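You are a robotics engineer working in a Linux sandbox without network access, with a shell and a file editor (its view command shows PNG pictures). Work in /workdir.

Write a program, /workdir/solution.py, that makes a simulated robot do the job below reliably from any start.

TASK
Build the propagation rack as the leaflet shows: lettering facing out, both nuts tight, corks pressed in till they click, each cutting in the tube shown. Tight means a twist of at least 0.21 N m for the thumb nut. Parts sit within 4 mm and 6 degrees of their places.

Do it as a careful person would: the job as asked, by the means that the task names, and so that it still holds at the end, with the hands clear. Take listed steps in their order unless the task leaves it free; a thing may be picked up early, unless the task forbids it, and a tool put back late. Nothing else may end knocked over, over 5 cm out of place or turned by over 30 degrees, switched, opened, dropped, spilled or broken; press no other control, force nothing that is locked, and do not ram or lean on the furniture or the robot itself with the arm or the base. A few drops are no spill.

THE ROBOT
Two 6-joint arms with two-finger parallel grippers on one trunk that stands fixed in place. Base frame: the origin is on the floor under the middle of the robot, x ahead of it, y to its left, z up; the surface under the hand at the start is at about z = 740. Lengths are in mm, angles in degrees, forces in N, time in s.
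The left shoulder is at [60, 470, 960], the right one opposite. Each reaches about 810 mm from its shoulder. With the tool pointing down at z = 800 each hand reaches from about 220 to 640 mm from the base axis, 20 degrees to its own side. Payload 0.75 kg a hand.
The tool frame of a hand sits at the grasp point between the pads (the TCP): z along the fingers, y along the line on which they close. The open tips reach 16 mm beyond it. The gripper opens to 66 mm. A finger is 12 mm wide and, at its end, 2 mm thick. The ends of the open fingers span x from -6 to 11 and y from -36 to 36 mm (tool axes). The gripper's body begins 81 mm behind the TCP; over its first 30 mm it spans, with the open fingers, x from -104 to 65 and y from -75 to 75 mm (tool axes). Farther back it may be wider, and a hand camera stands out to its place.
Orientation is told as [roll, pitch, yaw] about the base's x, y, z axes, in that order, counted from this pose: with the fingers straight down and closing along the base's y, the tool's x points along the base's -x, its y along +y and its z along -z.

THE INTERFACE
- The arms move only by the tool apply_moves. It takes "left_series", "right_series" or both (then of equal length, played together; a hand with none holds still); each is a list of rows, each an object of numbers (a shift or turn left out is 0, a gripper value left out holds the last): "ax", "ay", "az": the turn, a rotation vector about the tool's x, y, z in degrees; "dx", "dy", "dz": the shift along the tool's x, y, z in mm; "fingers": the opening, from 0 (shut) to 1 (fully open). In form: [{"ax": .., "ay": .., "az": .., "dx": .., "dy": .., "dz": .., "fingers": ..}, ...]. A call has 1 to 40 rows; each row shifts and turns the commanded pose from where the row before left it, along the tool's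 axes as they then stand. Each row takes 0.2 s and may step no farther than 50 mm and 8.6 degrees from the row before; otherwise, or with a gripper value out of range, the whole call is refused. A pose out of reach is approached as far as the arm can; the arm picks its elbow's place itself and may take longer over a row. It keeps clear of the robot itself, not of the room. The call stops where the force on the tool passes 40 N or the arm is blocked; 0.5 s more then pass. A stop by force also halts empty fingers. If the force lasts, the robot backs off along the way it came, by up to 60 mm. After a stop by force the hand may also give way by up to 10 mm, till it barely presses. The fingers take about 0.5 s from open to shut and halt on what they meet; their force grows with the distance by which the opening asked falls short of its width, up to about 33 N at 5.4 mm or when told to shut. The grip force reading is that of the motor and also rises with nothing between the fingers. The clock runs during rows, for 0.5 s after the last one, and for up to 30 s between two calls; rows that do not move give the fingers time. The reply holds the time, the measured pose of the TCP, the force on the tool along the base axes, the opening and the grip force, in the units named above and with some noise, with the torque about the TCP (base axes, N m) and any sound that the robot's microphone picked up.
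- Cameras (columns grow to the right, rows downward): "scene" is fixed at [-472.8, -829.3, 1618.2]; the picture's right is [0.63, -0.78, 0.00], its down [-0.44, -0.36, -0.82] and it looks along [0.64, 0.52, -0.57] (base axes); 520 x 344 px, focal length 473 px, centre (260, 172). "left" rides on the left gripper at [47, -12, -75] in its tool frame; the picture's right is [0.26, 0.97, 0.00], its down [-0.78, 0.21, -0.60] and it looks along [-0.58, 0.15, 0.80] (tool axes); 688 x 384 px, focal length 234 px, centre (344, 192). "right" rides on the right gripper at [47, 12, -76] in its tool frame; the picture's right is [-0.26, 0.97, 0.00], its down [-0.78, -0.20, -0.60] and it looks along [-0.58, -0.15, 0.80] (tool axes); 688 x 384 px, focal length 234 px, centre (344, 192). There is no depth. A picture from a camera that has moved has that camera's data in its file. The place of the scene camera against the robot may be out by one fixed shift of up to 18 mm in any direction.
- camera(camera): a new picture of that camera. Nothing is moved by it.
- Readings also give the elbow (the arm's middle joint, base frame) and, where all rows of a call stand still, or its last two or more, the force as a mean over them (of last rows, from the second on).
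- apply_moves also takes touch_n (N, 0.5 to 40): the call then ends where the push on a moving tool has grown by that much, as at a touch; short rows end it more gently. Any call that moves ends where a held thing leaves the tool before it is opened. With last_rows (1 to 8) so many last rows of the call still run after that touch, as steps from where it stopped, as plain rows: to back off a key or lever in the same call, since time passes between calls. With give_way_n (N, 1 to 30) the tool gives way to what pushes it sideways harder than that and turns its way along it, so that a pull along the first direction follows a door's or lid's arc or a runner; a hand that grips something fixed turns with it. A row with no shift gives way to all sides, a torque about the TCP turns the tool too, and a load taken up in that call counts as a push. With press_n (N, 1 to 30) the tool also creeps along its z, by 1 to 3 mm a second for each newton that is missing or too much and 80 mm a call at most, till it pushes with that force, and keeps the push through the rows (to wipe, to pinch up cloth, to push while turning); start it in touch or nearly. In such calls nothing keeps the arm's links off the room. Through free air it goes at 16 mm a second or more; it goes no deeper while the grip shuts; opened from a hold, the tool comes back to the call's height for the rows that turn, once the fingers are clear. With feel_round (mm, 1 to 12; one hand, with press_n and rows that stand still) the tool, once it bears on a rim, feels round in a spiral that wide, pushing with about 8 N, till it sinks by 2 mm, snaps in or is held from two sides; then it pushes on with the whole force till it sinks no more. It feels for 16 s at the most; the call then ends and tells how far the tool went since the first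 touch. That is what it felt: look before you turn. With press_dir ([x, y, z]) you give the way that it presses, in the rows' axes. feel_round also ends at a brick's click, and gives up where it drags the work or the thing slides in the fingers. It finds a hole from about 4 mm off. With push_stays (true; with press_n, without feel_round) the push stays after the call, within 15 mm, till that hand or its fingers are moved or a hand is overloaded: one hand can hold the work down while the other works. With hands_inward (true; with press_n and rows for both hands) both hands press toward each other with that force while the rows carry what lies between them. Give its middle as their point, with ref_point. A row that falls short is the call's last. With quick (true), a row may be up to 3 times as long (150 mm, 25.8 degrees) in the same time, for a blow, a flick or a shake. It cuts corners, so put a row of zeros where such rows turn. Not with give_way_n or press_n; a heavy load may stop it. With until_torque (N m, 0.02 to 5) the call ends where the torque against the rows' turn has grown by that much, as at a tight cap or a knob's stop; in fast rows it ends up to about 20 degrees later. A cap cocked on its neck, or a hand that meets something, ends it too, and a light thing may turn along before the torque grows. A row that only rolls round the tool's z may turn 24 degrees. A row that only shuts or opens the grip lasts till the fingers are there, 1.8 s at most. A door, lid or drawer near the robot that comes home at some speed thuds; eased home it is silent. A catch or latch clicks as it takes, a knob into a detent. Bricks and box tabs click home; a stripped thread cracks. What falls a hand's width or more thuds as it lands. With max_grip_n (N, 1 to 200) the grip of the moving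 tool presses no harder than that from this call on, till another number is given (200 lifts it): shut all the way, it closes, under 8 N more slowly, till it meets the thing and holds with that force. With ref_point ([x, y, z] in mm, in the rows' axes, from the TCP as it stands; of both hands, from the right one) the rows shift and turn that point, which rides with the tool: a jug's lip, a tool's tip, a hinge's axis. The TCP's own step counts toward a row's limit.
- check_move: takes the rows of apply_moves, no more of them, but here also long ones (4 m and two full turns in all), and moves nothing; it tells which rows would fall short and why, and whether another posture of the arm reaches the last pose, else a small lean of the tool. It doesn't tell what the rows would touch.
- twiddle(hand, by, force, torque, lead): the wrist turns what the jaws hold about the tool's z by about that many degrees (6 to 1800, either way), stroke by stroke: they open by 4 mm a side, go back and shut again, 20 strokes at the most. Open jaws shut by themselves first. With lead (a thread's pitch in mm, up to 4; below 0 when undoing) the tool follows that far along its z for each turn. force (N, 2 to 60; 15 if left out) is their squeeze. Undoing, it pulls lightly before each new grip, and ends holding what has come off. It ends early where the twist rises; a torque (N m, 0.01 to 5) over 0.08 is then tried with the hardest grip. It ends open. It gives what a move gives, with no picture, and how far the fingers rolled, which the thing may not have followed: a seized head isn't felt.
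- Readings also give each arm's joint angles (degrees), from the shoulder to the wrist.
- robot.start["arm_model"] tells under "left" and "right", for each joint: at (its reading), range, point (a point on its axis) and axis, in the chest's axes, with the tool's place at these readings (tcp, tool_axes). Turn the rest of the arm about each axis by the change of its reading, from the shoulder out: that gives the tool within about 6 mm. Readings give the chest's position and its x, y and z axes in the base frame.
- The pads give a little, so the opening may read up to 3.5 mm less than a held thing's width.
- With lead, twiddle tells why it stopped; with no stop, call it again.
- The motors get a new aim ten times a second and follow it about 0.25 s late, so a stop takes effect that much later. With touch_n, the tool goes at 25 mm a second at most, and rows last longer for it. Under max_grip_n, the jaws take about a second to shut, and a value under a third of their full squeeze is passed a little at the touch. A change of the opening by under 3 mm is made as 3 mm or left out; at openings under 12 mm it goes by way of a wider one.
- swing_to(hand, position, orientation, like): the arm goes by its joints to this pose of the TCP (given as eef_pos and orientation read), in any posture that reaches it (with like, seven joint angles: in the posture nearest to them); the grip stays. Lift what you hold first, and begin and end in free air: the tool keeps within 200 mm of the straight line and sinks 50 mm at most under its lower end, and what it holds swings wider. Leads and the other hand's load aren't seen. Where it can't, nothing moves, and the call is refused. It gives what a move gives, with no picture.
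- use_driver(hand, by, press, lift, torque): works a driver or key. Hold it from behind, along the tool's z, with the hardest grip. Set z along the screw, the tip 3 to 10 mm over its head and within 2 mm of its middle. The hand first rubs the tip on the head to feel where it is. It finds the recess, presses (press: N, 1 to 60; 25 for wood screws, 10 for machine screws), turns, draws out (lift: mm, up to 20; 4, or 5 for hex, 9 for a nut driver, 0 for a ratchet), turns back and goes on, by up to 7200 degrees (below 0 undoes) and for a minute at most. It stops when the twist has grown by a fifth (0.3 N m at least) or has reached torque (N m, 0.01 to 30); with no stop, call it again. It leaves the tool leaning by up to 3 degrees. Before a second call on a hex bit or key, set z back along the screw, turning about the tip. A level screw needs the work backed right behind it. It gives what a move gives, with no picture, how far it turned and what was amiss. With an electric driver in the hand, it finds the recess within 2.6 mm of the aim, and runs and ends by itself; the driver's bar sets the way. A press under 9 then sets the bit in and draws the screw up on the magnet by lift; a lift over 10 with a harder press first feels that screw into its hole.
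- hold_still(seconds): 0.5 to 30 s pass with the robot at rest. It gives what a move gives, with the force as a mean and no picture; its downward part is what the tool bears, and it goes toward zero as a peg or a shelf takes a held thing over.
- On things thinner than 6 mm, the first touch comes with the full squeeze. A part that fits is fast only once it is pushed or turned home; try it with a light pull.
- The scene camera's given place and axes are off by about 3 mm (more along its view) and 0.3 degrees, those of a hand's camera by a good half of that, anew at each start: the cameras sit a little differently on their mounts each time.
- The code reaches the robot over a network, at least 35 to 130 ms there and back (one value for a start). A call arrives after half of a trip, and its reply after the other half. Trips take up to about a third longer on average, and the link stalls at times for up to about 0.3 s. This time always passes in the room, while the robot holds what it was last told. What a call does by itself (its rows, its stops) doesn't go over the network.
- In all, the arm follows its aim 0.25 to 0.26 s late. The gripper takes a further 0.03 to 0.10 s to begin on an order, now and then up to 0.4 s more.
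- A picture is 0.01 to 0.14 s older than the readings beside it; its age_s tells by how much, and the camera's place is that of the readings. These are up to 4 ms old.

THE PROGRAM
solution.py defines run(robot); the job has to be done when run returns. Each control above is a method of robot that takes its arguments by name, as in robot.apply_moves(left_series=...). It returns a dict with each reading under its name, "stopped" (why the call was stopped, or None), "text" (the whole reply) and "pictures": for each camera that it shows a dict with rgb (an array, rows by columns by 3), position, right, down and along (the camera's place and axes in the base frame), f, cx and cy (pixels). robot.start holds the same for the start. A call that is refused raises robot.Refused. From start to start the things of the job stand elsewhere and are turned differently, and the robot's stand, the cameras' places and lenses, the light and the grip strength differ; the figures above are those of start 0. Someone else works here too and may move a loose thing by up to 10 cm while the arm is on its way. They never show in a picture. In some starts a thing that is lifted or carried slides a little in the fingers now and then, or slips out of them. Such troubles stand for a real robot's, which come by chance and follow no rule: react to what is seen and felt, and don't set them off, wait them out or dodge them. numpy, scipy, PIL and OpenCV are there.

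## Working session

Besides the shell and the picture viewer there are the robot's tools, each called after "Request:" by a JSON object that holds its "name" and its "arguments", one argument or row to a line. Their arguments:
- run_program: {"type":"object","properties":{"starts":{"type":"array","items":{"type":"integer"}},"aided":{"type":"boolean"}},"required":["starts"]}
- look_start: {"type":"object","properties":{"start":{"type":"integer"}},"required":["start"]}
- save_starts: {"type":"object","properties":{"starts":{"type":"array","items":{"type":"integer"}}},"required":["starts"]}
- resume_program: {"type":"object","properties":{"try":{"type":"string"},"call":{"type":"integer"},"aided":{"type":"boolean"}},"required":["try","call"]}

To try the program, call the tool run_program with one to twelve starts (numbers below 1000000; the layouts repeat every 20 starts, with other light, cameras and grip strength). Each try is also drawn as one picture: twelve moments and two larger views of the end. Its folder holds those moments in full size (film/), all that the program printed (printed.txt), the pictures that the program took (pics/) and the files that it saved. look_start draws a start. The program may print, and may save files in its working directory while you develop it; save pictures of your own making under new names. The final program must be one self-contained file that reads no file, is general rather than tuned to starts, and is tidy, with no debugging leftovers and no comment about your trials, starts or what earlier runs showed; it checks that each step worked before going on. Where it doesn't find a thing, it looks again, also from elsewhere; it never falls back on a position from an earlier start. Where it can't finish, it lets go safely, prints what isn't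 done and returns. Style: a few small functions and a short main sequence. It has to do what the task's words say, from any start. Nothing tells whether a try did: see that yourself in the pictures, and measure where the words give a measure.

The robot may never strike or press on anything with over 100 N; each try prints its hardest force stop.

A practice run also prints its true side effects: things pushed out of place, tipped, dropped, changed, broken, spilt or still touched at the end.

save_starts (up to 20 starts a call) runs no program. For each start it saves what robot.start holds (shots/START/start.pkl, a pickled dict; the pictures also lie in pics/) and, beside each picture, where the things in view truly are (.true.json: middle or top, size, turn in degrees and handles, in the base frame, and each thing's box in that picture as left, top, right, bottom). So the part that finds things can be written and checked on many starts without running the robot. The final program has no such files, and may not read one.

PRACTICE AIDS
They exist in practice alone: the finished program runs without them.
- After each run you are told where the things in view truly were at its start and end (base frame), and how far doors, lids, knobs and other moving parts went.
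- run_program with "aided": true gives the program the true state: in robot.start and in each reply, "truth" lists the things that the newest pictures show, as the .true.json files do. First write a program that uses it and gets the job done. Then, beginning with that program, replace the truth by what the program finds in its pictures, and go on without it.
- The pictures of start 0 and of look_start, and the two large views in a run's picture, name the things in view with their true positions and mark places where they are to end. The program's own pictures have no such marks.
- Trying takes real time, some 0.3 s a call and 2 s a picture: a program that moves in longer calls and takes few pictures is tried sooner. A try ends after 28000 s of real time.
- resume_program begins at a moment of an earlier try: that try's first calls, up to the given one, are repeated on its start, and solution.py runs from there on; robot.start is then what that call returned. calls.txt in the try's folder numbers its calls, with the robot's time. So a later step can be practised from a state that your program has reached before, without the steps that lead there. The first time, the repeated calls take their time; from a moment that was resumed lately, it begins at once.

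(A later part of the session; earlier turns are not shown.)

```bash
cd /workdir; cat src/20_arm.py src/30_calib.py
```

```text
# ---------------------------------------------------------------- the arms

UPPER_ARM, FOREARM, HAND_LENGTH = np.array([59.55, 0, 300]), 300.0, 199.7
JOINT_LOW = np.array([-170, -95, 24, -168, 10, -170])     # the elbow and the wrist stay bent
JOINT_HIGH = np.array([170, 66, 165, 168, 122, 170])
UPPER_BALLS = np.vstack([balls((0, 0, 0, 70), (0, 0, 300, 42), 6), [[60, 0, 300, 42]]])
FORE_BALLS = balls((0, 0, 60, 34), (0, 0, 270, 38), 6)
OPENING, CAMERA_PLACE = 66.0, (47.2, -12.5, -75.4)     # the left camera; the right one mirrors it


def link_poses(q):
    """Upper arm, forearm and tool, seen from the shoulder."""
    upper = spin(2, q[..., 0]) @ spin(1, q[..., 1])
    fore = upper @ shift(*UPPER_ARM) @ spin(1, q[..., 2])
    wrist = fore @ shift(z=FOREARM) @ spin(2, q[..., 3]) @ spin(1, q[..., 4])
    return upper, fore, wrist @ shift(z=HAND_LENGTH) @ spin(2, q[..., 5])


def joint_angles(tool):
    """The joints that give this tool pose, seen from the shoulder; NaN if it is too far."""
    wrist = tool[..., :3, 3] - HAND_LENGTH * tool[..., :3, 2]
    upper, crank = norm(UPPER_ARM), np.arctan2(UPPER_ARM[0], UPPER_ARM[2])
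    cos = ((wrist ** 2).sum(-1) - upper ** 2 - FOREARM ** 2) / (2 * upper * FOREARM)
    bend = np.arccos(np.where(abs(cos) <= 1, cos, np.nan))
    shoulder = (np.arctan2(norm(wrist[..., :2], axis=-1), wrist[..., 2]) - crank
                - np.arctan2(FOREARM * np.sin(bend), upper + FOREARM * cos))
    waist, shoulder, elbow = heading(wrist), np.degrees(shoulder), np.degrees(bend + crank)
    rest = spin(1, -shoulder - elbow) @ spin(2, -waist) @ tool
    return np.stack([waist, shoulder, elbow, heading(rest[..., :3, 2]), tilt(rest),
                     heading(rest[..., 2, :2] * [-1, 1])], -1)


def lead(q, way):
    """How far the joints' aims must lead, against gravity and friction, when they turn that way."""
    reach = norm(put(link_poses(q)[1], [0, 0, FOREARM])[:2]) / 600
    fore, roll, bend = np.radians([q[1] + q[2], q[3], q[4]])
    sag = [0, -1.39 * reach, -.71, .6 * np.sin(fore) * np.sin(bend) * np.sin(roll),
           -.31 * (np.cos(fore) * np.sin(bend) + np.sin(fore) * np.cos(bend) * np.cos(roll)), 0]
    return sag + np.tanh(way / 0.25) * [.31, .92 * reach, .47, .12, .12, .27]


class Arm:
    """One arm.  Joint angles are as read; poses are true ones, by the calibration in `errors`."""

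    def __init__(self, robot, side):
        self.robot, self.side = robot, side
        self.shoulder = shift(*robot.start["chest position"]) @ shift(*robot.start["arm_model"][side]["point"][1])
        self.errors = np.zeros((3, 6))    # of the shoulder's pose, the joints and the camera's pose
        self.read(robot.start)
        self.aim, self.sure_of_aim = self.read_pose, False
        picture = robot.start["pictures"][side]
        self.mount = inv(self.read_pose) @ frame(picture["position"], picture["along"], picture["right"])
        self.mount[:3, 3] = np.multiply(CAMERA_PLACE, [1, np.sign(self.shoulder[1, 3]), 1])
        self.other = self.held = None
        self.clicks = 0

    def read(self, reply):
        turn = Rotation.from_euler("xyz", reply[self.side + "_orientation"], degrees=True).as_rotvec(degrees=True)
        self.read_pose = nudge(np.r_[reply[self.side + "_eef_pos"], turn]) @ spin(1, 180)
        self.q = joint_angles(inv(self.shoulder) @ self.read_pose)
        self.width, self.force = reply[self.side + "_gripper_width"], np.array(reply[self.side + "_contact_force"])

    def order(self, control, **options):
        """Calls one of the robot's controls and keeps both arms' readings up to date."""
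        reply = getattr(self.robot, control)(**options)
        self.read(reply)
        self.other.read(reply)
        self.clicks += any(sound in str(reply.get("heard")) for sound in ("snap", "click"))
        return reply

    def links(self, q):
        return [self.shoulder @ nudge(self.errors[0]) @ link for link in link_poses(q + self.errors[1])]

    def tool(self, q=None):
        return self.links(self.q if q is None else q)[2]

    def camera(self, q):
        return self.tool(q) @ self.mount @ nudge(self.errors[2])

    def solve(self, tool, slack=0):
        """The joints for these tool poses; NaN where they are out of range."""
        q = joint_angles(inv(self.shoulder @ nudge(self.errors[0])) @ tool) - self.errors[1]
        return np.where(((q > JOINT_LOW - slack) & (q < JOINT_HIGH + slack)).all(-1, keepdims=True), q, np.nan)

    def reach(self, tool):
        q = self.solve(tool, 8)
        if np.isnan(q).any():
            raise Trouble("the %s arm cannot reach there" % self.side)
        return q

    def body(self, q, width=None, load=True):
        """The spheres that stand for the arm and what it holds."""
        upper, fore, tool = self.links(q)
        parts = [(upper, UPPER_BALLS), (fore, FORE_BALLS), (tool, hand_balls(self.width if width is None else width))]
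        if self.held and load:
            parts.append((tool @ self.held.grip, self.held.shape.balls()))
        return np.concatenate([carried(pose, spheres) for pose, spheres in parts], -2)

    def rows_along(self, path):
        rows = []
        for goal in self.shoulder @ link_poses(np.array(path))[2]:
            rows.append(dict(zip(("dx", "dy", "dz", "ax", "ay", "az"), step_between(self.aim, goal).tolist())))
            self.aim = goal
        return rows

    def ease_to(self, aim):
        start = joint_angles(inv(self.shoulder) @ self.aim)
        self.move(self.rows_along(np.linspace(start, aim, int(abs(aim - start).max() * 1.3) + 4)[1:]) + [{}])

    def send(self, rows, **options):
        """Plays the rows; gives the last reply."""
        for first in range(0, len(rows), 40):
            reply = self.order("apply_moves", **{self.side + "_series": rows[first:first + 40]}, **options)
            if reply["stopped"]:
                self.aim, self.sure_of_aim = self.read_pose, False
                break
        return reply

    def move(self, rows):
        reply = self.send(rows)
        if reply["stopped"]:
            raise Trouble("the %s arm was stopped: %s" % (self.side, reply["stopped"]))
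        return reply

    def take_bearings(self):
        """Some calls move the aim by themselves; this sets it to where it is thought to be."""
        if not self.sure_of_aim:
            angles = Rotation.from_matrix((self.aim @ spin(1, 180))[:3, :3]).as_euler("xyz", degrees=True)
            self.order("swing_to", hand=self.side, position=self.aim[:3, 3].tolist(), orientation=angles.tolist())
            self.sure_of_aim = True

    def travel(self, *goals, pace=1.0):
        """Goes straight by the joints from goal to goal, starting and ending gently."""
        self.take_bearings()
        rows = []
        for before, goal in zip((self.q,) + goals, goals):
            start = joint_angles(inv(self.shoulder) @ self.aim)
            for count in itertools.count(2):
                share = np.linspace(0, 1, count + 1)
                path = start + np.outer((share + (1 - np.cos(np.pi * share)) / 2) / 2, goal + lead(goal, goal - before) - start)
                poses = link_poses(path)[2]
                steps = inv(poses[:-1]) @ poses[1:]
                turns = Rotation.from_matrix(steps[:, :3, :3]).magnitude()
                if norm(steps[:, :3, 3], axis=1).max() < 48 * pace and np.degrees(turns.max()) < 8.3 * pace:
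                    break
            rows += self.rows_along(path[1:]) + [{}]
        self.move(rows + [{}])

    def glide(self, goal, stride=6.0):
        """Moves the tool along a straight line, as far as the arm can follow it."""
        self.take_bearings()
        step = step_between(self.tool(), goal)
        count = int(max(norm(step[:3]) / stride, norm(step[3:]) / 4)) + 1
        path = self.solve(np.array([self.tool() @ nudge(step * share) for share in np.linspace(0, 1, count + 1)[1:]]), 7)
        path = path[np.logical_and.accumulate(np.isfinite(path[:, 0]))]
        if len(path):
            self.move(self.rows_along([q + lead(q, (q - before) * count) for before, q in zip([self.q, *path], path)]) + [{}])

    def open_to(self, width):
        self.send([{"fingers": min(width / OPENING, 1.0)}, {}])

    def shut(self, force):
        self.send([{"fingers": 0.0}, {}, {}], max_grip_n=force)


class Approach:
    """Brings a tool to its goal along a line, step by step.  The large joints never turn back, since
    their friction would throw the tool aside: the wrist brings a point of the tool back to the line."""

    def __init__(self, arm, goal, line, point=(0, 0, 0), breadth=15.0):
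        self.arm, self.goal, self.line, self.point, self.breadth = arm, goal, line, point, breadth
        self.fix = np.zeros(6)      # a step about the wrist that makes up for what has been seen to go amiss

    def left(self):
        return (put(self.goal, self.point) - put(self.arm.tool(), self.point)) @ self.line

    def aim_for(self, tool, source):
        """The joints' aims that bring the tool to this pose, coming along the line from near the source."""
        wrist = shift(*put(tool, [0, 0, -HAND_LENGTH]))
        fix = wrist @ nudge(self.fix) @ inv(wrist)
        q = self.arm.reach(fix @ tool)
        return q + lead(q, q - self.arm.reach(shift(*-12 * self.line) @ fix @ source))

    def step(self, left, gain=0.5, in_touch=False, wander=0.0):
        """Goes to this distance from the goal and learns from where the tool ends."""
        arm, line, tool = self.arm, self.line, shift(*-left * self.line) @ self.goal
        arm.ease_to(self.aim_for(tool, tool))
        miss = put(arm.tool(), self.point) - put(tool, self.point)
        twist = np.radians(tool[:3, :3] @ step_between(tool, arm.tool())[3:]) @ line
        across, lever = np.eye(3) - np.outer(line, line), tool[:3, :3] @ np.add(self.point, [0, 0, HAND_LENGTH])
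        effect = np.vstack([across @ np.cross(np.eye(3), lever).T, self.breadth * line, 30 * across])
        wanted = np.r_[RANDOM.normal(0, wander, 4) - np.r_[across @ miss, self.breadth * twist], 0, 0, 0]
        turn = np.linalg.lstsq(effect, wanted, rcond=None)[0]
        sunk = (np.cross(turn, lever) + miss * (not in_touch)) @ line
        self.fix += gain * np.r_[-sunk * line, np.degrees(turn)]
        note("    stop", left, miss, np.degrees(twist))

    def push(self, force, until=lambda: False):
        """Leans on what the tool touches, harder and harder up to this force, and eases off again."""
        arm, start = self.arm, self.left()
        touch = self.aim_for(*[shift(*-start * self.line) @ self.goal] * 2)
        for depth in np.arange(4, 2.5 * force, 3.5):
            self.step(start - depth, 0.6, True)
            note("   push", depth, arm.force, self.left())
            if until() or -arm.force @ self.line > force or norm(arm.force) > 36 or self.left() < start - 8:
                break
        arm.ease_to(touch)

    def through(self, *stops):
        for left in stops:
            self.step(left)
# ---------------------------------------------------------------- pictures and calibration

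def ramp(value, none, full):
    return np.clip((value - none) / (full - none), 0, 1)


# How well a colour suits each material, from its redness, yellowness and lightness (all logarithms).
TONES = {
    GREY: lambda r, y, l: ramp(abs(r) + abs(y), .2, .1) * ramp(l, -.9, -.5),
    PINE: lambda r, y, l: ramp(r + y, .06, .14) * ramp(r - .45 * y, .1, .06) * ramp(r, 0, .03) * ramp(y, 1.1, .8),
    WALNUT: lambda r, y, l: ramp(r - .3 * y, .1, .16) * ramp(l, -.25, -.45) * ramp(y, .03, .12) * ramp(y, 1.3, 1),
    BRASS: lambda r, y, l: ramp(y - 2 * r, .1, .45) * ramp(r, .05, .13),
    CORK: lambda r, y, l: ramp(r - .22 * y + .11 * l, .06, .1) * ramp(y - .6 * r, -.02, .03) * ramp(l - r, -1.4, -1.1),
    STEM: lambda r, y, l: ramp(r - .07 * y, 0, -.07) * ramp(y, .15, .35),
    BLACK: lambda r, y, l: ramp(l, -.55, -.85) * ramp(abs(r) + abs(y), .8, .5),
    GLASS: lambda r, y, l: ramp(r, .15, .05) * ramp(l, -1.4, -.9),
    SHADE: lambda r, y, l: ramp(l, -.25, -.5) * ramp(abs(r) + abs(y), .3, .15),
    GREEN: lambda r, y, l: ramp(r - .3 * y, -.02, -.08) * ramp(y, .8, .6) * ramp(y, 0, .06) * ramp(l, -.3, -.6),
    PINK: lambda r, y, l: ramp(r, .08, .16) * ramp(y - .5 * r, .04, -.02) * ramp(y, -.2, -.1) * ramp(l, -.75, -.45),
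    WHITE: lambda r, y, l: ramp(abs(r) + abs(y), .25, .12) * ramp(l, -.7, -.4),
    PURPLE: lambda r, y, l: ramp(r - .5 * y, .05, .14) * ramp(r, 0, .06) * ramp(y, .3, .15) * ramp(l + 2 * y, -.3, -.55)}


class Shot:
    """A picture from a hand's camera, with the state of both arms when it was taken."""

    def __init__(self, arm):
        arm.order("hold_still", seconds=0.5)
        picture = arm.robot.camera(camera=arm.side)["pictures"][arm.side]
        self.arm, self.rgb = arm, np.asarray(picture["rgb"], np.uint8)
        self.f, self.centre = picture["f"], np.array([picture["cx"], picture["cy"]]) - 0.5
        self.size, self.maps = np.array(self.rgb.shape[1::-1]), {}
        self.q, self.hands = arm.q, {hand: (hand.q, hand.width) for hand in (arm, arm.other)}
        self.locate()
        grid = np.stack(np.meshgrid(np.arange(4, self.size[0], 8), np.arange(4, self.size[1], 8)), -1) - 0.5
        far = put(self.pose, 600 * self.rays(grid.reshape(-1, 2)))
        self.covered = hidden(self.blockers, self.eye, far, 1.0).reshape(grid.shape[:2]).astype(np.float32)
        self.white = np.percentile(self.rgb[::4, ::4][self.free()[::4, ::4]].mean(1), 85)

    @property
    def eye(self):
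        return self.pose[:3, 3]

    def level(self, tone, colours):
        red, green, blue = np.moveaxis(np.log(colours / self.arm.cast + np.float32(8)), -1, 0)
        return TONES[tone](red - green, green - blue, (red + green + blue) / 3 - float(np.log(self.white + 8)))

    def layers(self, tone):
        """Two maps in bytes: where this tone is seen, and where anything is."""
        if tone not in self.maps:
            level = self.level(tone, cv2.blur(self.rgb, (2, 2)))
            self.maps = {tone: np.uint8(255 * self.free()[..., None] * np.dstack([level, np.ones_like(level)]))}
        return self.maps[tone]

    def locate(self):
        self.pose = self.arm.camera(self.q)
        self.blockers = [solid for arm, (q, width) in self.hands.items()
                         for solid in placed(hand_solids(width), arm.tool(q))]

    def pixels(self, points):
        seen = (points - self.eye) @ self.pose[:3, :3]
        return seen[..., :2] / np.maximum(seen[..., 2:], 1e-3) * self.f + self.centre

    def colours(self, points):
        columns, rows = self.pixels(points).round().astype(int).clip(0, self.size - 1).T
        return self.rgb[rows, columns]

    def inside(self, pixels, margin=3):
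        return ((pixels > margin) & (pixels < self.size - 1 - margin)).all(-1)

    def rays(self, pixels):
        """Directions in the camera's own axes."""
        return unit(np.concatenate([(pixels - self.centre) / self.f, np.ones_like(pixels[..., :1])], -1))

    def free(self):
        """The mask of all that no hand covers."""
        return cv2.resize(self.covered, tuple(self.size)) < 0.2


def balance_white(arm, shots):
    """Most bright things in the room are grey; their colour is this camera's cast."""
    colours = np.vstack([shot.rgb[shot.free()][::23] for shot in shots if shot.arm is arm]) + 1.0
    colours = colours[colours.mean(1) > np.percentile(colours.mean(1), 35)]
    arm.cast = np.median(colours / colours.mean(1)[:, None], 0).astype(np.float32)


def improve(residuals, values, spread, scale):
    """One robust Gauss-Newton step for values that are known to be about 0 +- spread."""
    errors = residuals(values)
    slopes = np.zeros((len(errors), len(values)))
    for i in np.flatnonzero(spread):
        slopes[:, i] = (residuals(values + 1e-3 * spread[i] * (np.arange(len(values)) == i)) - errors) * 1e3
    weighted = slopes.T / (1 + (errors / scale) ** 2) ** 2 / scale ** 2
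    normal = weighted @ slopes + np.eye(len(values))
    pull = weighted @ errors + values / np.where(spread > 0, spread, 1)
    return values - spread * np.linalg.solve(normal, pull)


def matched_rays(shots):
    """Features that two pictures share: the numbers of both pictures and the ray in each."""
    sift, found = cv2.SIFT_create(900, contrastThreshold=0.012), []
    for shot in shots:
        keys, looks = sift.detectAndCompute(cv2.cvtColor(shot.rgb, cv2.COLOR_RGB2GRAY), shot.free().astype(np.uint8))
        found.append((shot.rays(np.array([key.pt for key in keys]) - 0.25), np.sqrt(looks / looks.sum(1)[:, None])))
    pairs, rays = [], []
    for (i, (rays_i, looks_i)), (j, (rays_j, looks_j)) in itertools.combinations(enumerate(found), 2):
        unlike = 1 - looks_i @ looks_j.T
        best, two = unlike.argmin(1), np.partition(unlike, 1, axis=1)
        good = (unlike.argmin(0)[best] == np.arange(len(best))) & (two[:, 0] < 0.6 * two[:, 1])
        pairs += [(i, j)] * good.sum()
        rays.append(np.stack([rays_i[good], rays_j[best[good]]], 1))
    return np.array(pairs), np.vstack(rays)


def calibrate(arms, shots):
    """Finds the errors of both arms that make the rays to each shared feature meet; gives those features' places."""
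    pairs, rays = matched_rays(shots)
    spread = np.tile([1, 1, .5, .1, .1, .1, 1, 1, 1, 2.5, 2.5, 2.5, 1, 1, 2.5, .15, .15, .15], 2)

    def sight_lines(values):
        cameras = np.zeros((len(shots), 4, 4))
        for arm, errors in zip(arms, values.reshape(2, 3, 6)):
            arm.errors = errors
            own = [shot.arm is arm for shot in shots]
            cameras[own] = arm.camera(np.array([shot.q for shot in shots])[own])
        ends = cameras[pairs]
        both = np.einsum("nkij,nkj->nki", ends[..., :3, :3], rays)
        return both[:, 0], both[:, 1], unit(ends[:, 1, :3, 3] - ends[:, 0, :3, 3]), ends[..., :3, 3]

    def misses(values):
        a, b, line, _ = sight_lines(values)
        skew = (np.cross(a, b) * line).sum(1)
        return np.degrees(skew / np.sqrt(2.01 - (a * line).sum(1) ** 2 - (b * line).sum(1) ** 2))

    values = np.zeros(36)
    for scale in (6, 4, 3, 2, 1.3, .8, .5, .3, .2, .15, .15):
        a, b, line, _ = sight_lines(values)
        meet = np.degrees(np.arccos((b * line).sum(1)) - np.arccos((a * line).sum(1))) > -2 * scale
        keep = meet & (abs(misses(values)) < 5 * scale + 0.5) & ((a * b).sum(1) > 0.2)
        pairs, rays = pairs[keep], rays[keep]
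        values = improve(misses, values, spread, scale)
    a, b, _, eyes = sight_lines(values)
    for shot in shots:
        shot.locate()
    across = np.cross(a, b)
    depth = (np.cross(eyes[:, 1] - eyes[:, 0], b) * across).sum(1) / (across ** 2).sum(1)
    return (eyes[:, 0] + a * depth[:, None])[(abs(misses(values)) < 0.15) & (norm(across, axis=1) > 0.15)]
```

```bash
cd /workdir; cat src/40_fit.py src/45_world.py src/50_find.py
```

```text
# ---------------------------------------------------------------- fitting a model to pictures

class Thing:
    """A thing of the job.  While an arm holds it, `grip` is its pose in that arm's tool frame."""

    def __init__(self, name, shape, pose=None):
        self.name, self.shape, self.rest = name, shape, pose
        self.arm = self.grip = self.width = self.margin = self.colours = self.last = None

    @property
    def pose(self):
        return self.arm.tool() @ self.grip if self.arm else self.rest

    @pose.setter
    def pose(self, pose):
        self.rest, self.grip = pose, inv(self.arm.tool()) @ pose if self.arm else None

    def pose_in(self, shot):
        return self.arm.tool(shot.hands[self.arm][0]) @ self.grip if self.arm else self.rest

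    def points(self):
        return put(self.pose, self.shape.skin[::3])


def edge_clues(shape, pose, pivot, shot, blockers, reach):
    """For each edge point in view: how far it moves across the edge, in pixels, for a step about
    the pivot, and the offsets and strengths of the three best edges that the picture has there."""
    points, steps, out, tones = shape.outline(put(inv(pose), shot.eye))
    points, steps, out = put(pose, points), steps @ pose[:3, :3].T, out @ pose[:3, :3].T
    seen = shot.inside(shot.pixels(points))
    if seen.any():
        seen[seen] = ~hidden(shot.blockers, shot.eye, points[seen], 1.0)
    if seen.any():
        own = [] if shape is TUBE else placed(shape.solids, pose)
        seen[seen] = ~hidden(blockers + own, shot.eye, points[seen], -0.4)
    if not seen.any():
        return None
    points, steps, out, tones = points[seen], steps[seen], out[seen], tones[seen]
    pixels = shot.pixels(points)
    along = (shot.pixels(points + steps / 10) - pixels) * 10
    weight, along = np.minimum(norm(along, axis=1) / 4, 1.5), unit(along)
    across = along[:, ::-1] * [1, -1]
    across *= np.where(((shot.pixels(points + out / 10) - pixels) * across).sum(1) < 0, -1, 1)[:, None]
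    line = (pixels[:, None] + np.arange(-reach - 3, reach + 4)[:, None] * across[:, None]).astype(np.float32)
    colours = sum(cv2.remap(shot.rgb, line + np.float32(side * along[:, None]), None, cv2.INTER_LINEAR,
                            borderMode=cv2.BORDER_REPLICATE).astype(np.float32) for side in (-1.2, 0, 1.2)) / 3
    change = colours[:, 3:-1] - colours[:, 1:-3]
    grey = change.mean(2)
    contrast = np.sqrt(grey ** 2 + 2 * ((change - grey[..., None]) ** 2).sum(2))
    before, here, after = contrast[:, :-2], contrast[:, 1:-1], contrast[:, 2:]
    offsets = np.arange(-reach, reach + 1) + (after - before) / np.maximum(4 * here - 2 * before - 2 * after, 1e-3)
    power = here / (colours[:, 3:-3].mean(2) + 30)
    strength = np.where((here > before) & (here >= after), power ** 2 / (power ** 2 + 0.07 ** 2), 0)
    for tone in set(tones):
        level = shot.level(tone, colours[tones == tone])
        inner, outer, rim = level[:, 1:-5], level[:, 5:-1], out[tones == tone].any(1)[:, None]
        stands_out = 1 - 0.45 * outer * (tone not in (GREY, PINE, GLASS))
        strength[tones == tone] *= 0.2 + 0.8 * np.where(rim, inner * stands_out, np.maximum(inner, outer))
    best = np.argsort(-strength, 1)[:, :3]
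    depth = (points - shot.eye) @ shot.pose[:3, 2]
    gain = np.c_[across * shot.f, -((pixels - shot.centre) * across).sum(1)] / depth[:, None]
    gain = gain @ shot.pose[:3, :3].T @ pivot[:3, :3]
    slopes = np.c_[gain, np.radians(np.cross(put(inv(pivot), points), gain))]
    return slopes, np.take_along_axis(offsets, best, 1), np.take_along_axis(strength, best, 1), weight, pixels, across


def best_step(slopes, offsets, strength, weight, spread):
    """Tries many steps of about this spread and narrows down on the one that meets most edges."""
    random = np.random.default_rng(0)
    few = random.permutation(len(weight))[:250]
    slopes, offsets, strength, weight = (a[few].astype(np.float32) for a in (slopes, offsets, strength, weight))
    middle, scatter = np.zeros(6), np.diag(spread ** 2)
    for count in (900, 400, 300, 200):
        steps = np.vstack([middle, random.multivariate_normal(middle, scatter, count)])
        moved = steps.astype(np.float32) @ slopes.T
        blur = np.clip(moved.std(0).mean() / 3, 0.8, 2.5)
        score = (strength / (1 + ((moved[..., None] - offsets) / blur) ** 2)).max(2) @ weight / weight.sum()
        score -= 0.006 * ((steps / spread) ** 2).sum(1)
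        elite = steps[np.argsort(-score)[:count // 25]]
        middle, scatter = elite[0], np.cov(elite.T) * 0.7 + scatter * 0.03
    return middle


class Fit:
    """The pose of a shape that suits the pictures best, starting from a pose that is good to `spread`
    (three shifts and three turns about the pivot).  `match` is the share of its edges found there;
    `normal` and `pull` are its equations."""

    def __init__(self, shape, pose, shots, spread, around=(), pivot=None):
        spread, step = np.array(spread, float) + 1e-3, np.zeros(6)
        pivot = pose if pivot is None else pivot
        self.pose, self.step, self.match, self.seen = pose, step, 0.0, 0.0
        self.normal, self.pull = np.zeros((6, 6)), np.zeros(6)
        scenes = [(shot, in_sight(around, shot, shape)) for shot in shots]
        wide = spread[:3].max() + np.radians(spread[3:].max()) * norm(put(inv(pivot) @ pose, shape.skin), axis=1).max()
        for stage in range(3):
            moved = pivot @ nudge(step)
            clues = [edge_clues(shape, moved @ inv(pivot) @ pose, moved, shot, blockers,
                                4 if stage else int(np.clip(2.5 * wide * shot.f / norm(moved[:3, 3] - shot.eye), 4, 28)))
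                     for shot, blockers in scenes]
            if not any(clues):
                return
            slopes, offsets, strength, weight = (np.concatenate(c) for c in list(zip(*filter(None, clues)))[:4])
            change = np.zeros(6) if stage else best_step(slopes, offsets, strength, weight, spread)
            for blur in (1.5, 1.0, 0.8):
                misses = offsets - (slopes @ change)[:, None]
                trust = strength / (1 + (misses / blur) ** 2) ** 2
                miss, trust = np.take_along_axis(misses, trust.argmax(1)[:, None], 1)[:, 0], trust.max(1) * weight / 1.5
                normal = slopes.T * trust @ slopes
                change = change + np.linalg.solve(normal + np.diag(spread ** -2), slopes.T @ (trust * miss) - (step + change) / spread ** 2)
            step = step_between(np.eye(4), nudge(step) @ nudge(change))
        self.step, self.pose, self.seen = step, pivot @ nudge(step) @ inv(pivot) @ pose, weight.sum()
        self.match = (strength * (abs(misses) < 1.2)).max(1) @ weight / self.seen
        self.normal, self.pull = normal, normal @ step + step / spread ** 2


def fit_together(world, arm, plays, shots):
    """Fits things to several pictures at once, as this arm sees them.  A play is a list of things that
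    move together, a pivot and a spread; each picture by the other arm has some play of its own.
    Gives the evidence for each play's first thing."""
    leaders = list(plays)
    plays = leaders + [([shot], plays[-1][1], [1.2, 1.2, 1.2, .15, .15, .15]) for shot in shots if shot.arm is not arm]
    total = np.zeros(6 * len(plays))
    for breadth in (1.3, 0.4):
        normal, pull = np.eye(len(total)), -total
        for ((thing, *_), pivot, _), shot in itertools.product(leaders, shots):
            rows = np.hstack([((thing in members) - (shot in members)) * adjoint(inv(pivot) @ centre) * spread
                              for members, centre, spread in plays])
            fit = Fit(thing.shape, thing.pose_in(shot), [shot], breadth * norm(rows, axis=1), world.but(thing), pivot)
            trust = ramp(fit.match, .2, .6)
            normal, pull = normal + trust * rows.T @ fit.normal @ rows, pull + trust * rows.T @ fit.pull
        change = np.linalg.solve(normal, pull)
        total += change
        for (members, centre, spread), step in zip(plays, change.reshape(-1, 6)):
            for member in members:
                member.pose = centre @ nudge(step * spread) @ inv(centre) @ member.pose
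    matches = [evidence(world, thing, shots) for (thing, *_), _, _ in leaders]
    note("  together", "".join("\n     %s %s" % (getattr(m[0], "name", "shot"), t * sp) for (m, _, sp), t in zip(plays, total.reshape(-1, 6))), np.array(matches))
    return matches


def evidence(world, thing, shots):
    """By how much the share of the thing's edges that these pictures show in their places is enough."""
    clues = [edge_clues(thing.shape, thing.pose_in(shot), shift(), shot, in_sight(world.but(thing), shot, thing.shape), 3)
             for shot in shots]
    found = sum((strength * (abs(offsets) < 1.2)).max(1) @ weight for _, offsets, strength, weight, *_ in filter(None, clues))
    return found / (sum(clue[3].sum() for clue in filter(None, clues)) + 1) - ENOUGH[thing.shape]


def in_sight(things, shot, sought):
    """All that can hide this shape in this picture, but for the hands.  A stem does not show through a tube."""
    solids = [np.array([[0, 0, 1, -TABLE + 2.0]])]
    for thing in things:
        if thing.shape is not TUBE or sought is CUTTING:
            solids += placed(thing.shape.solids, thing.pose_in(shot))
    return solids


# ---------------------------------------------------------------- moving clear of things

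class World:
    """The arms and all that is known of the things on the table."""

    def __init__(self, robot):
        self.robot = robot
        self.arms = left, right = Arm(robot, "left"), Arm(robot, "right")
        left.other, right.other = right, left
        self.things, self.rack = [Thing("platform", PLATFORM, shift())], []     # the rack: the base and all that is on it

    def add(self, name, shape, pose=None):
        self.things.append(Thing(name, shape, pose))
        return self.things[-1]

    def of(self, shape):
        return [thing for thing in self.things if thing.shape is shape]

    def clicks(self):
        return sum(arm.clicks for arm in self.arms)

    def but(self, *left_out):
        """The things whose places are known, but for these."""
        return [thing for thing in self.things if thing not in left_out and thing.pose is not None]


def gaps(spheres, things):
    """The least gap from each set of spheres to the table and to those of the things that no hand holds."""
    centres, radii = spheres[..., :3].reshape(-1, 3), spheres[..., 3].ravel()
    gap = np.minimum(centres[:, 2] - TABLE - radii, 30)
    for thing in things:
        if not thing.arm:
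            skin, local = thing.shape.skin, put(inv(thing.pose), centres)
            near = np.maximum(skin.min(0) - local, local - skin.max(0)).max(1) - radii < gap
            gap[near] = np.minimum(gap[near], distances(thing.shape.solids, local[near]).min(1) - radii[near])
    return gap.reshape(spheres.shape[:-1]).min(-1)


def room_for(arm, q, things):
    """How much room the arm and its load have in these postures; the other arm is given a wider berth."""
    body = arm.body(q)
    return np.minimum(gaps(body, things), ball_gaps(body, arm.other.body(arm.other.q)))


def strain(q):
    """Grows where an arm is stretched out or near a joint's end; infinite where it cannot go."""
    near = np.minimum(q - JOINT_LOW, JOINT_HIGH - q) / [10, 8, 14, 15, 14, 15]
    return np.nan_to_num(np.exp(-near).sum(-1) + np.abs(q[..., 3]) / 300, nan=np.inf)


def route(arm, goal, things):
    """Postures that lead to the goal with room to spare; none if there is no way."""
    ends = np.array([arm.q, goal])
    tools, end_room = arm.tool(ends), room_for(arm, ends, things)

    def clear(a, b):
        path = np.linspace(a, b, int(abs(b - a) @ [.7, .7, .5, .25, .25, .15]) + 3)
        poses = arm.tool(path)
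        if arm.held and arm.held.shape is TUBE and tilt(poses @ arm.held.grip).max() > 25:
            return False
        away = cdist(poses[:, :3, 3], tools[:, :3, 3])
        return (room_for(arm, path, things) > np.minimum((end_room - 1 + growth * away).min(1), margin)).all()

    def near(end):
        ways = RANDOM.normal([-20, 0, 100], [50, 50, 70], (30, 3)) * RANDOM.uniform(0.3, 1.3, (30, 1))
        vias = arm.solve(np.array([shift(*way) @ tools[end] @ shift(z=-RANDOM.uniform(0, 60)) for way in ways]))
        return [ends[end]] + [via for via in vias[np.isfinite(vias[:, 0])][:14] if clear(ends[end], via)]

    for margin, growth in ((24, .2), (14, .08), (6, 0), (6, 0)) if end_room[1] > 0 else ():
        if clear(*ends):
            return [goal]
        paths = [np.array([ends[0], a, b, goal]) for a, b in itertools.product(near(0), near(1))]
        for path in sorted(paths, key=lambda path: norm(np.diff(path, axis=0), axis=1).sum())[:90]:
            if clear(path[1], path[2]):
                return [q for before, q in zip(path, path[1:]) if (q != before).any()]
    return []


def go(world, arm, tool, may_ask=True):
    """Moves an arm round all things; it may ask the other arm to make room."""
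    goal = arm.reach(tool)
    if abs(goal - arm.q).max() > 1.5:
        way = route(arm, goal, world.but())
        if not way and not arm.other.held and may_ask:
            park(world, arm.other, False)
            way = route(arm, goal, world.but())
        if not way:
            raise Trouble("the %s arm finds no clear way" % arm.side)
        arm.travel(*way, pace=0.6 if arm.held else 0.9)
    arm.take_bearings()


def park(world, arm, may_ask=True):
    go(world, arm, pointing((280, np.sign(arm.shoulder[1, 3]) * 430, 1070)), may_ask)


def view(world, arm, points, eyes=(), avoid=None, distance=185, flattest=100):
    """Takes a picture of these points, if it can, from another direction than from these eyes."""
    middle, count = points.mean(0), 4000
    tools = (shift(*middle) @ spin(2, RANDOM.uniform(0, 360, count)) @ spin(1, 180 - RANDOM.uniform(0, flattest, count))
             @ spin(2, RANDOM.uniform(0, 360, count)))
    far = RANDOM.choice([.9, 1, 1.1, 1.2, 1.35, 1.5, 1.8, 2.3], count) * distance
    tools[:, :3, 3] -= np.einsum("nij,nj->ni", tools[:, :3, :3], arm.mount[:3, 3] + np.outer(far, [-.33, 0, .94]))
    q, places = arm.solve(tools), (tools @ arm.mount)[:, :3, 3]
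    cost = strain(q) + norm(np.nan_to_num(q - arm.q), axis=1) / 300 + far / distance
    for eye in eyes:
        cost += 2.5 * np.maximum(unit(places - middle) @ unit(eye - middle) - 0.3, 0) ** 2
    blockers = placed(hand_solids(arm.other.width), arm.other.tool()) + [
        solid for thing in world.but() if not thing.arm and thing.shape is not TUBE
        and distances(thing.shape.solids, put(inv(thing.pose), points)).min() > 1 for solid in placed(thing.shape.solids, thing.pose)]
    best = np.argsort(cost)[:min(250, np.isfinite(cost).sum())]
    if len(best):
        room = room_for(arm, q[best], world.but() + [Thing("far side", FAR_SIDE, shift())])
        best = best[(room > 24) & (avoid is None or ball_gaps(arm.body(q[best]), avoid) > 15)]
    for i in sorted(best[:40], key=lambda i: cost[i] + 4 * hidden(blockers, places[i], points).mean())[:4]:
        way = route(arm, q[i], world.but())
        if way:
            arm.travel(*way, pace=0.9)
            return [Shot(arm)]
    return []


# ---------------------------------------------------------------- finding the things

TABLE_AREA = np.array([[150.0, -760.0], [790.0, 640.0]])
LIES_FLAT = {BASE: (0, 26.5), RAIL: (12, 12), PARTS_TRAY: (8.7, 8.7), PLANT_TRAY: (8.3, 8.3)}  # top face: z, height
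ENOUGH = {BASE: .36, RAIL: .42, PARTS_TRAY: .23, PLANT_TRAY: .23, PLATE: .35, UPRIGHT: .38, NUT: .38, STOPPER: .38,
          TUBE: .25, CUTTING: .36}    # the least match of a thing that is where it is expected
CLEARLY = 0.25     # so much more leaves no doubt


def votes(shots, tone, points):
    """For each point of a grid, the share of the pictures that show this tone there."""
    flat = np.ascontiguousarray(points, np.float32).reshape(-1, points.shape[-2], 3)
    tally = np.zeros(flat.shape[:2] + (2,), np.float32)
    for shot in shots:
        lens = np.array([[shot.f, 0, shot.centre[0] + .5], [0, shot.f, shot.centre[1] + .5], [0, 0, 1]])
        u, v, depth = cv2.split(cv2.transform(flat, lens @ inv(shot.pose)[:3]))
        depth = np.maximum(depth, 1)
        tally += cv2.remap(shot.layers(tone), u / depth, v / depth, cv2.INTER_LINEAR) * np.minimum(250 / depth, 1)[..., None] ** 2
    return (tally[..., 0] / (tally[..., 1] + 50)).reshape(points.shape[:-1])


def probes(shape):
    """Points of a shape that should show its tone, and points around it that should not."""
    if shape is BASE:
        rims = shape.edges[~shape.edges[:, 3].any(1)][::2]
        inward = unit(np.cross(Z, rims[:, 1]))
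        return rims[:, 0] + 3 * inward, rims[:, 0] - 7 * inward
    points = RANDOM.uniform(shape.skin.min(0) - 11, shape.skin.max(0) + 11, (9000, 3))
    if shape in LIES_FLAT:
        points[:, 2] = LIES_FLAT[shape][0] - 2
    depth = distances(shape.solids[:1 if shape is CUTTING else 2], points).min(1)
    return points[(depth < -1) & (depth > -12)][:70], points[(depth > 5) & (depth < 11)][:80]


def guess(shape, volume, origin):
    """The pose that best puts the shape where the votes are."""
    core, shell = probes(shape)
    flat, centre = shape in LIES_FLAT, core.mean(0)
    smooth = ndimage.gaussian_filter(volume, 0.6)

    def scores(poses):
        cells = ((put(poses, np.vstack([core, shell])) - origin) / 3).round().astype(int)
        found = smooth[tuple(np.moveaxis(cells.clip(0, np.array(smooth.shape) - 1), -1, 0))] * (flat | (cells[..., 2] >= 0))
        return found[..., :len(core)].mean(-1) - found[..., len(core):].mean(-1)

    def shaken(poses, reach, angle):
        turns = RANDOM.normal(0, angle, poses.shape[:-2] + (3,)) * [not flat, not flat, 1]
        change = np.tile(np.eye(4), poses.shape[:-2] + (1, 1))
        change[..., :3, :3] = Rotation.from_rotvec(turns.reshape(-1, 3), degrees=True).as_matrix().reshape(turns.shape + (3,))
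        change[..., :3, 3] = RANDOM.normal(0, reach, turns.shape) * [1, 1, not flat]
        return poses @ shift(*centre) @ change @ shift(*-centre)

    count, patches = 12000, ndimage.label(volume >= 0.45 * volume.max())[0]
    chance = 1 / (np.bincount(patches.ravel())[patches[patches > 0]] + np.ptp(core, axis=0).max() * 8)
    spots = RANDOM.choice(np.argwhere(patches) * 3 + origin, count, p=chance / chance.sum())
    poses = spin(2, RANDOM.uniform(0, 360, count))
    if not flat:
        lean = np.where(RANDOM.random(count) < 0.8, RANDOM.normal(90, 15, count), RANDOM.uniform(0, 180, count))
        poses = poses @ spin(0, lean) @ spin(2, RANDOM.uniform(0, 360, count))
    poses[:, :3, 3] = spots - np.einsum("nij,nj->ni", poses[:, :3, :3], RANDOM.choice(core, count))
    poses = poses[np.argsort(-np.concatenate([scores(some) for some in np.split(poses, 12)]))[:50]]
    for reach in (8, 6, 4, 3, 2, 1.5, 1, 1, .6):
        tries = shaken(np.repeat(poses[:, None], 30, 1), reach, np.degrees(reach / np.ptp(core, axis=0).max() * 1.5))
        tries[:, 0] = poses
        poses = tries[np.arange(len(poses)), scores(tries).argmax(1)]
    if flat:
        poses[:, 2, 3] = TABLE + LIES_FLAT[shape][1] - LIES_FLAT[shape][0]
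    return poses[scores(poses).argmax()]


def squared(pose, shape):
    """The pose, tipped about the shape's middle till its most upright axis is plumb."""
    up, middle = pose[2, :3], shape.skin.mean(0)
    axis = np.eye(3)[abs(up).argmax()] * np.sign(up[abs(up).argmax()])
    turn = unit(np.cross(axis, up)) * np.degrees(np.arccos(min(axis @ up, 1)))
    return pose @ nudge(np.r_[middle, turn]) @ shift(*-middle)


def dropped(world, shape, pose):
    """The pose, raised or lowered a little till the shape rests on what is under it."""
    poses = np.array([shift(z=z) @ pose for z in range(-12, 13)])
    free = gaps(carried(poses, shape.balls()), [thing for thing in world.but() if thing.shape in LIES_FLAT]) > -0.5
    return poses[free.argmax()] if free.any() else pose


def leafy(poses, shots):
    """How well the pictures show the ends of the stem, the leaf and its stalk, for each pose of a cutting."""
    leaf = np.max([votes(shots, tone, put(poses, LEAF)).mean(1) for tone in (GREEN, PINK, PURPLE)], 0)
    ends = votes(shots, STEM, put(poses, np.outer([5, 9, 160, 164, -2, -6, 171, 175], Z))) @ np.repeat([1, -1], 4) / 4
    sunk = TABLE - put(poses, CUTTING.skin)[..., 2].min(1)
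    return votes(shots, STEM, put(poses, STALK)).mean(1) + leaf + ends - ramp(sunk, 4, 20)


def variants(world, thing, pose, shots):
    """The poses that look much like this one from afar."""
    def flipped(z):
        return pose @ shift(z=z) @ spin(0, 180) @ shift(z=-z)

    shape = thing.shape
    if shape in (PARTS_TRAY, PLANT_TRAY):
        return list(pose @ spin(2, np.arange(0, 360, 90)))
    if shape is BASE:
        return [pose @ shift(x, 12) @ spin(2, angle) @ shift(y=-12) for x in (0, -60, 60) for angle in (0, 180)]
    if shape in (NUT, STOPPER):
        middle = shape.skin.mean(0)
        axes = [Z, -Z, Z + pose[:3, 2] * np.sign(pose[2, 2])] + list(ring(1, 0.45))
        return [dropped(world, shape, frame(put(pose, middle), axis) @ shift(*-middle)) for axis in axes]
    if shape is CUTTING:
        pose = best_fit(world, thing, [pose], shots).pose
        poses = np.vstack([way @ shift(z=z) @ spin(2, np.arange(0, 360, 6)) for way in (pose, flipped(85)) for z in range(-60, 61, 3)])
        return [poses[leafy(poses, shots).argmax()]]
    if shape is UPRIGHT:
        return [way @ shift(z=z) for way in (pose, flipped(24), squared(pose, shape), squared(flipped(24), shape)) for z in (0, -6, 6)]
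    return [pose, squared(pose, shape)]


def clear_views(shots, points, count):
    """The pictures that show the most of these points from nearest."""
    def worth(shot):
        pixels = shot.pixels(points)
        inside = shot.inside(pixels)
        cells = pixels[inside].astype(int) // 8
        return ((1 - shot.covered[cells[:, 1], cells[:, 0]]) / norm(points[inside] - shot.eye, axis=1)).sum()
    return sorted(shots, key=worth, reverse=True)[:count]


def play_of(shape, pose, loose):
    """The pivot and the spread for a shape that lies or stands near this pose."""
    plumb = shape in (NUT, STOPPER) and abs(pose[2, 2]) > 0.999
    lean = 0.3 if plumb else np.degrees(3.7 / np.ptp(shape.skin, axis=0).max()) * loose
    spread = ([2.5 * loose, 2.5 * loose, 1.5, .3, .3, 1.2 * loose] if shape in LIES_FLAT
              else [2 * loose] * 3 + [lean, lean, 3 * loose * (shape in (PLATE, UPRIGHT, CUTTING))])
    return pose @ shift(z=shape.skin[:, 2].mean()), spread


def best_fit(world, thing, poses, shots):
    """Fits the thing from each of these poses, till one leaves no doubt, and refines the best."""
    def fitted(pose, loose):
        pivot, spread = play_of(thing.shape, pose, loose)
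        return Fit(thing.shape, pose, clear_views(shots, put(pose, thing.shape.skin[::3]), 7), spread, world.but(thing), pivot)

    fits = []
    for pose in poses:
        fits.append(fitted(pose, 1.3))
        if thing.shape in (NUT, STOPPER) and fits[-1].match > 0.7:
            break
    best = fitted(max(fits, key=lambda fit: fit.match + 0.08 * (tilt(fit.pose) < 2)).pose, 0.6)
    sunk = TABLE - put(best.pose, thing.shape.skin[:100])[:, 2].min()
    best.pose = shift(z=max(sunk, 0) * (thing.shape not in LIES_FLAT)) @ best.pose
    rests = gaps(carried(best.pose, thing.shape.balls()), world.but(thing, *world.of(LEAFLET))) < 9
    best.margin = best.match * ramp(best.seen, 10, 60) * rests - ENOUGH[thing.shape]
    note("fit", thing.name, put(best.pose, thing.shape.skin.mean(0)), tilt(best.pose), best.match, best.seen, np.array([f.match for f in fits]))
    return best


def search(world, things, shots, area, top):
    """Looks for these things, all of one shape, in an area of the table and up to some height above it."""
    shape = things[0].shape
    heights = [TABLE + LIES_FLAT[shape][1]] if shape in LIES_FLAT else np.arange(TABLE + 1, TABLE + top, 3)
    axes = [np.float32(axis) for axis in (*[np.arange(*ends, 3) for ends in area.T], heights)]
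    grid = np.stack(np.meshgrid(*axes, indexing="ij"), -1)
    tone = SHADE if shape is BASE else shape.tones[0]
    volume = np.stack([votes(shots, tone, layer) for layer in np.moveaxis(grid, 2, 0)], -1)

    def rub_out(other, pose):
        margin = 8 if other in (LEAFLET, RAIL) else 3 if shape.tones[0] in other.tones else -1
        ends = put(pose, other.skin)[:, :2]
        strong = (volume > 0.1) & ((grid[:, :, :1, :2] > ends.min(0) - 15) & (grid[:, :, :1, :2] < ends.max(0) + 15)).all(-1)
        clear = distances(placed(other.solids, pose), grid[strong]).min(1) > margin
        if other is shape and shape not in LIES_FLAT:
            clear &= cdist(grid[strong][:, :2], put(pose, shape.skin)[::2, :2]).min(1) > 9
        volume[strong] *= clear

    for other in world.but():
        if not other.arm:
            rub_out(other.shape, other.pose)
    fits = []
    while len(fits) < len(things) + 3 and sum(fit.margin > CLEARLY for fit in fits) < len(things) and volume.max() > 0.2:
        pose = guess(shape, volume, grid[0, 0, 0])
        fit = best_fit(world, things[0], variants(world, things[0], pose, shots), shots)
        if shape not in LIES_FLAT:
            rub_out(shape, fit.pose if fit.margin > 0 else pose)
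        fits.append(fit)
    for fit in sorted(fits, key=lambda fit: -fit.margin):
        free = [thing for thing in things if thing.pose is None]
        if free and fit.margin > 0 and not overlaps(world, shape, fit.pose):
            free[0].pose, free[0].margin = fit.pose, fit.margin


def overlaps(world, shape, pose):
    """Whether another thing of this shape is known to be there."""
    middle = put(pose, shape.skin[::3]).mean(0)
    return any(other.shape is shape and norm(other.points().mean(0) - middle) < 20 for other in world.but())
```

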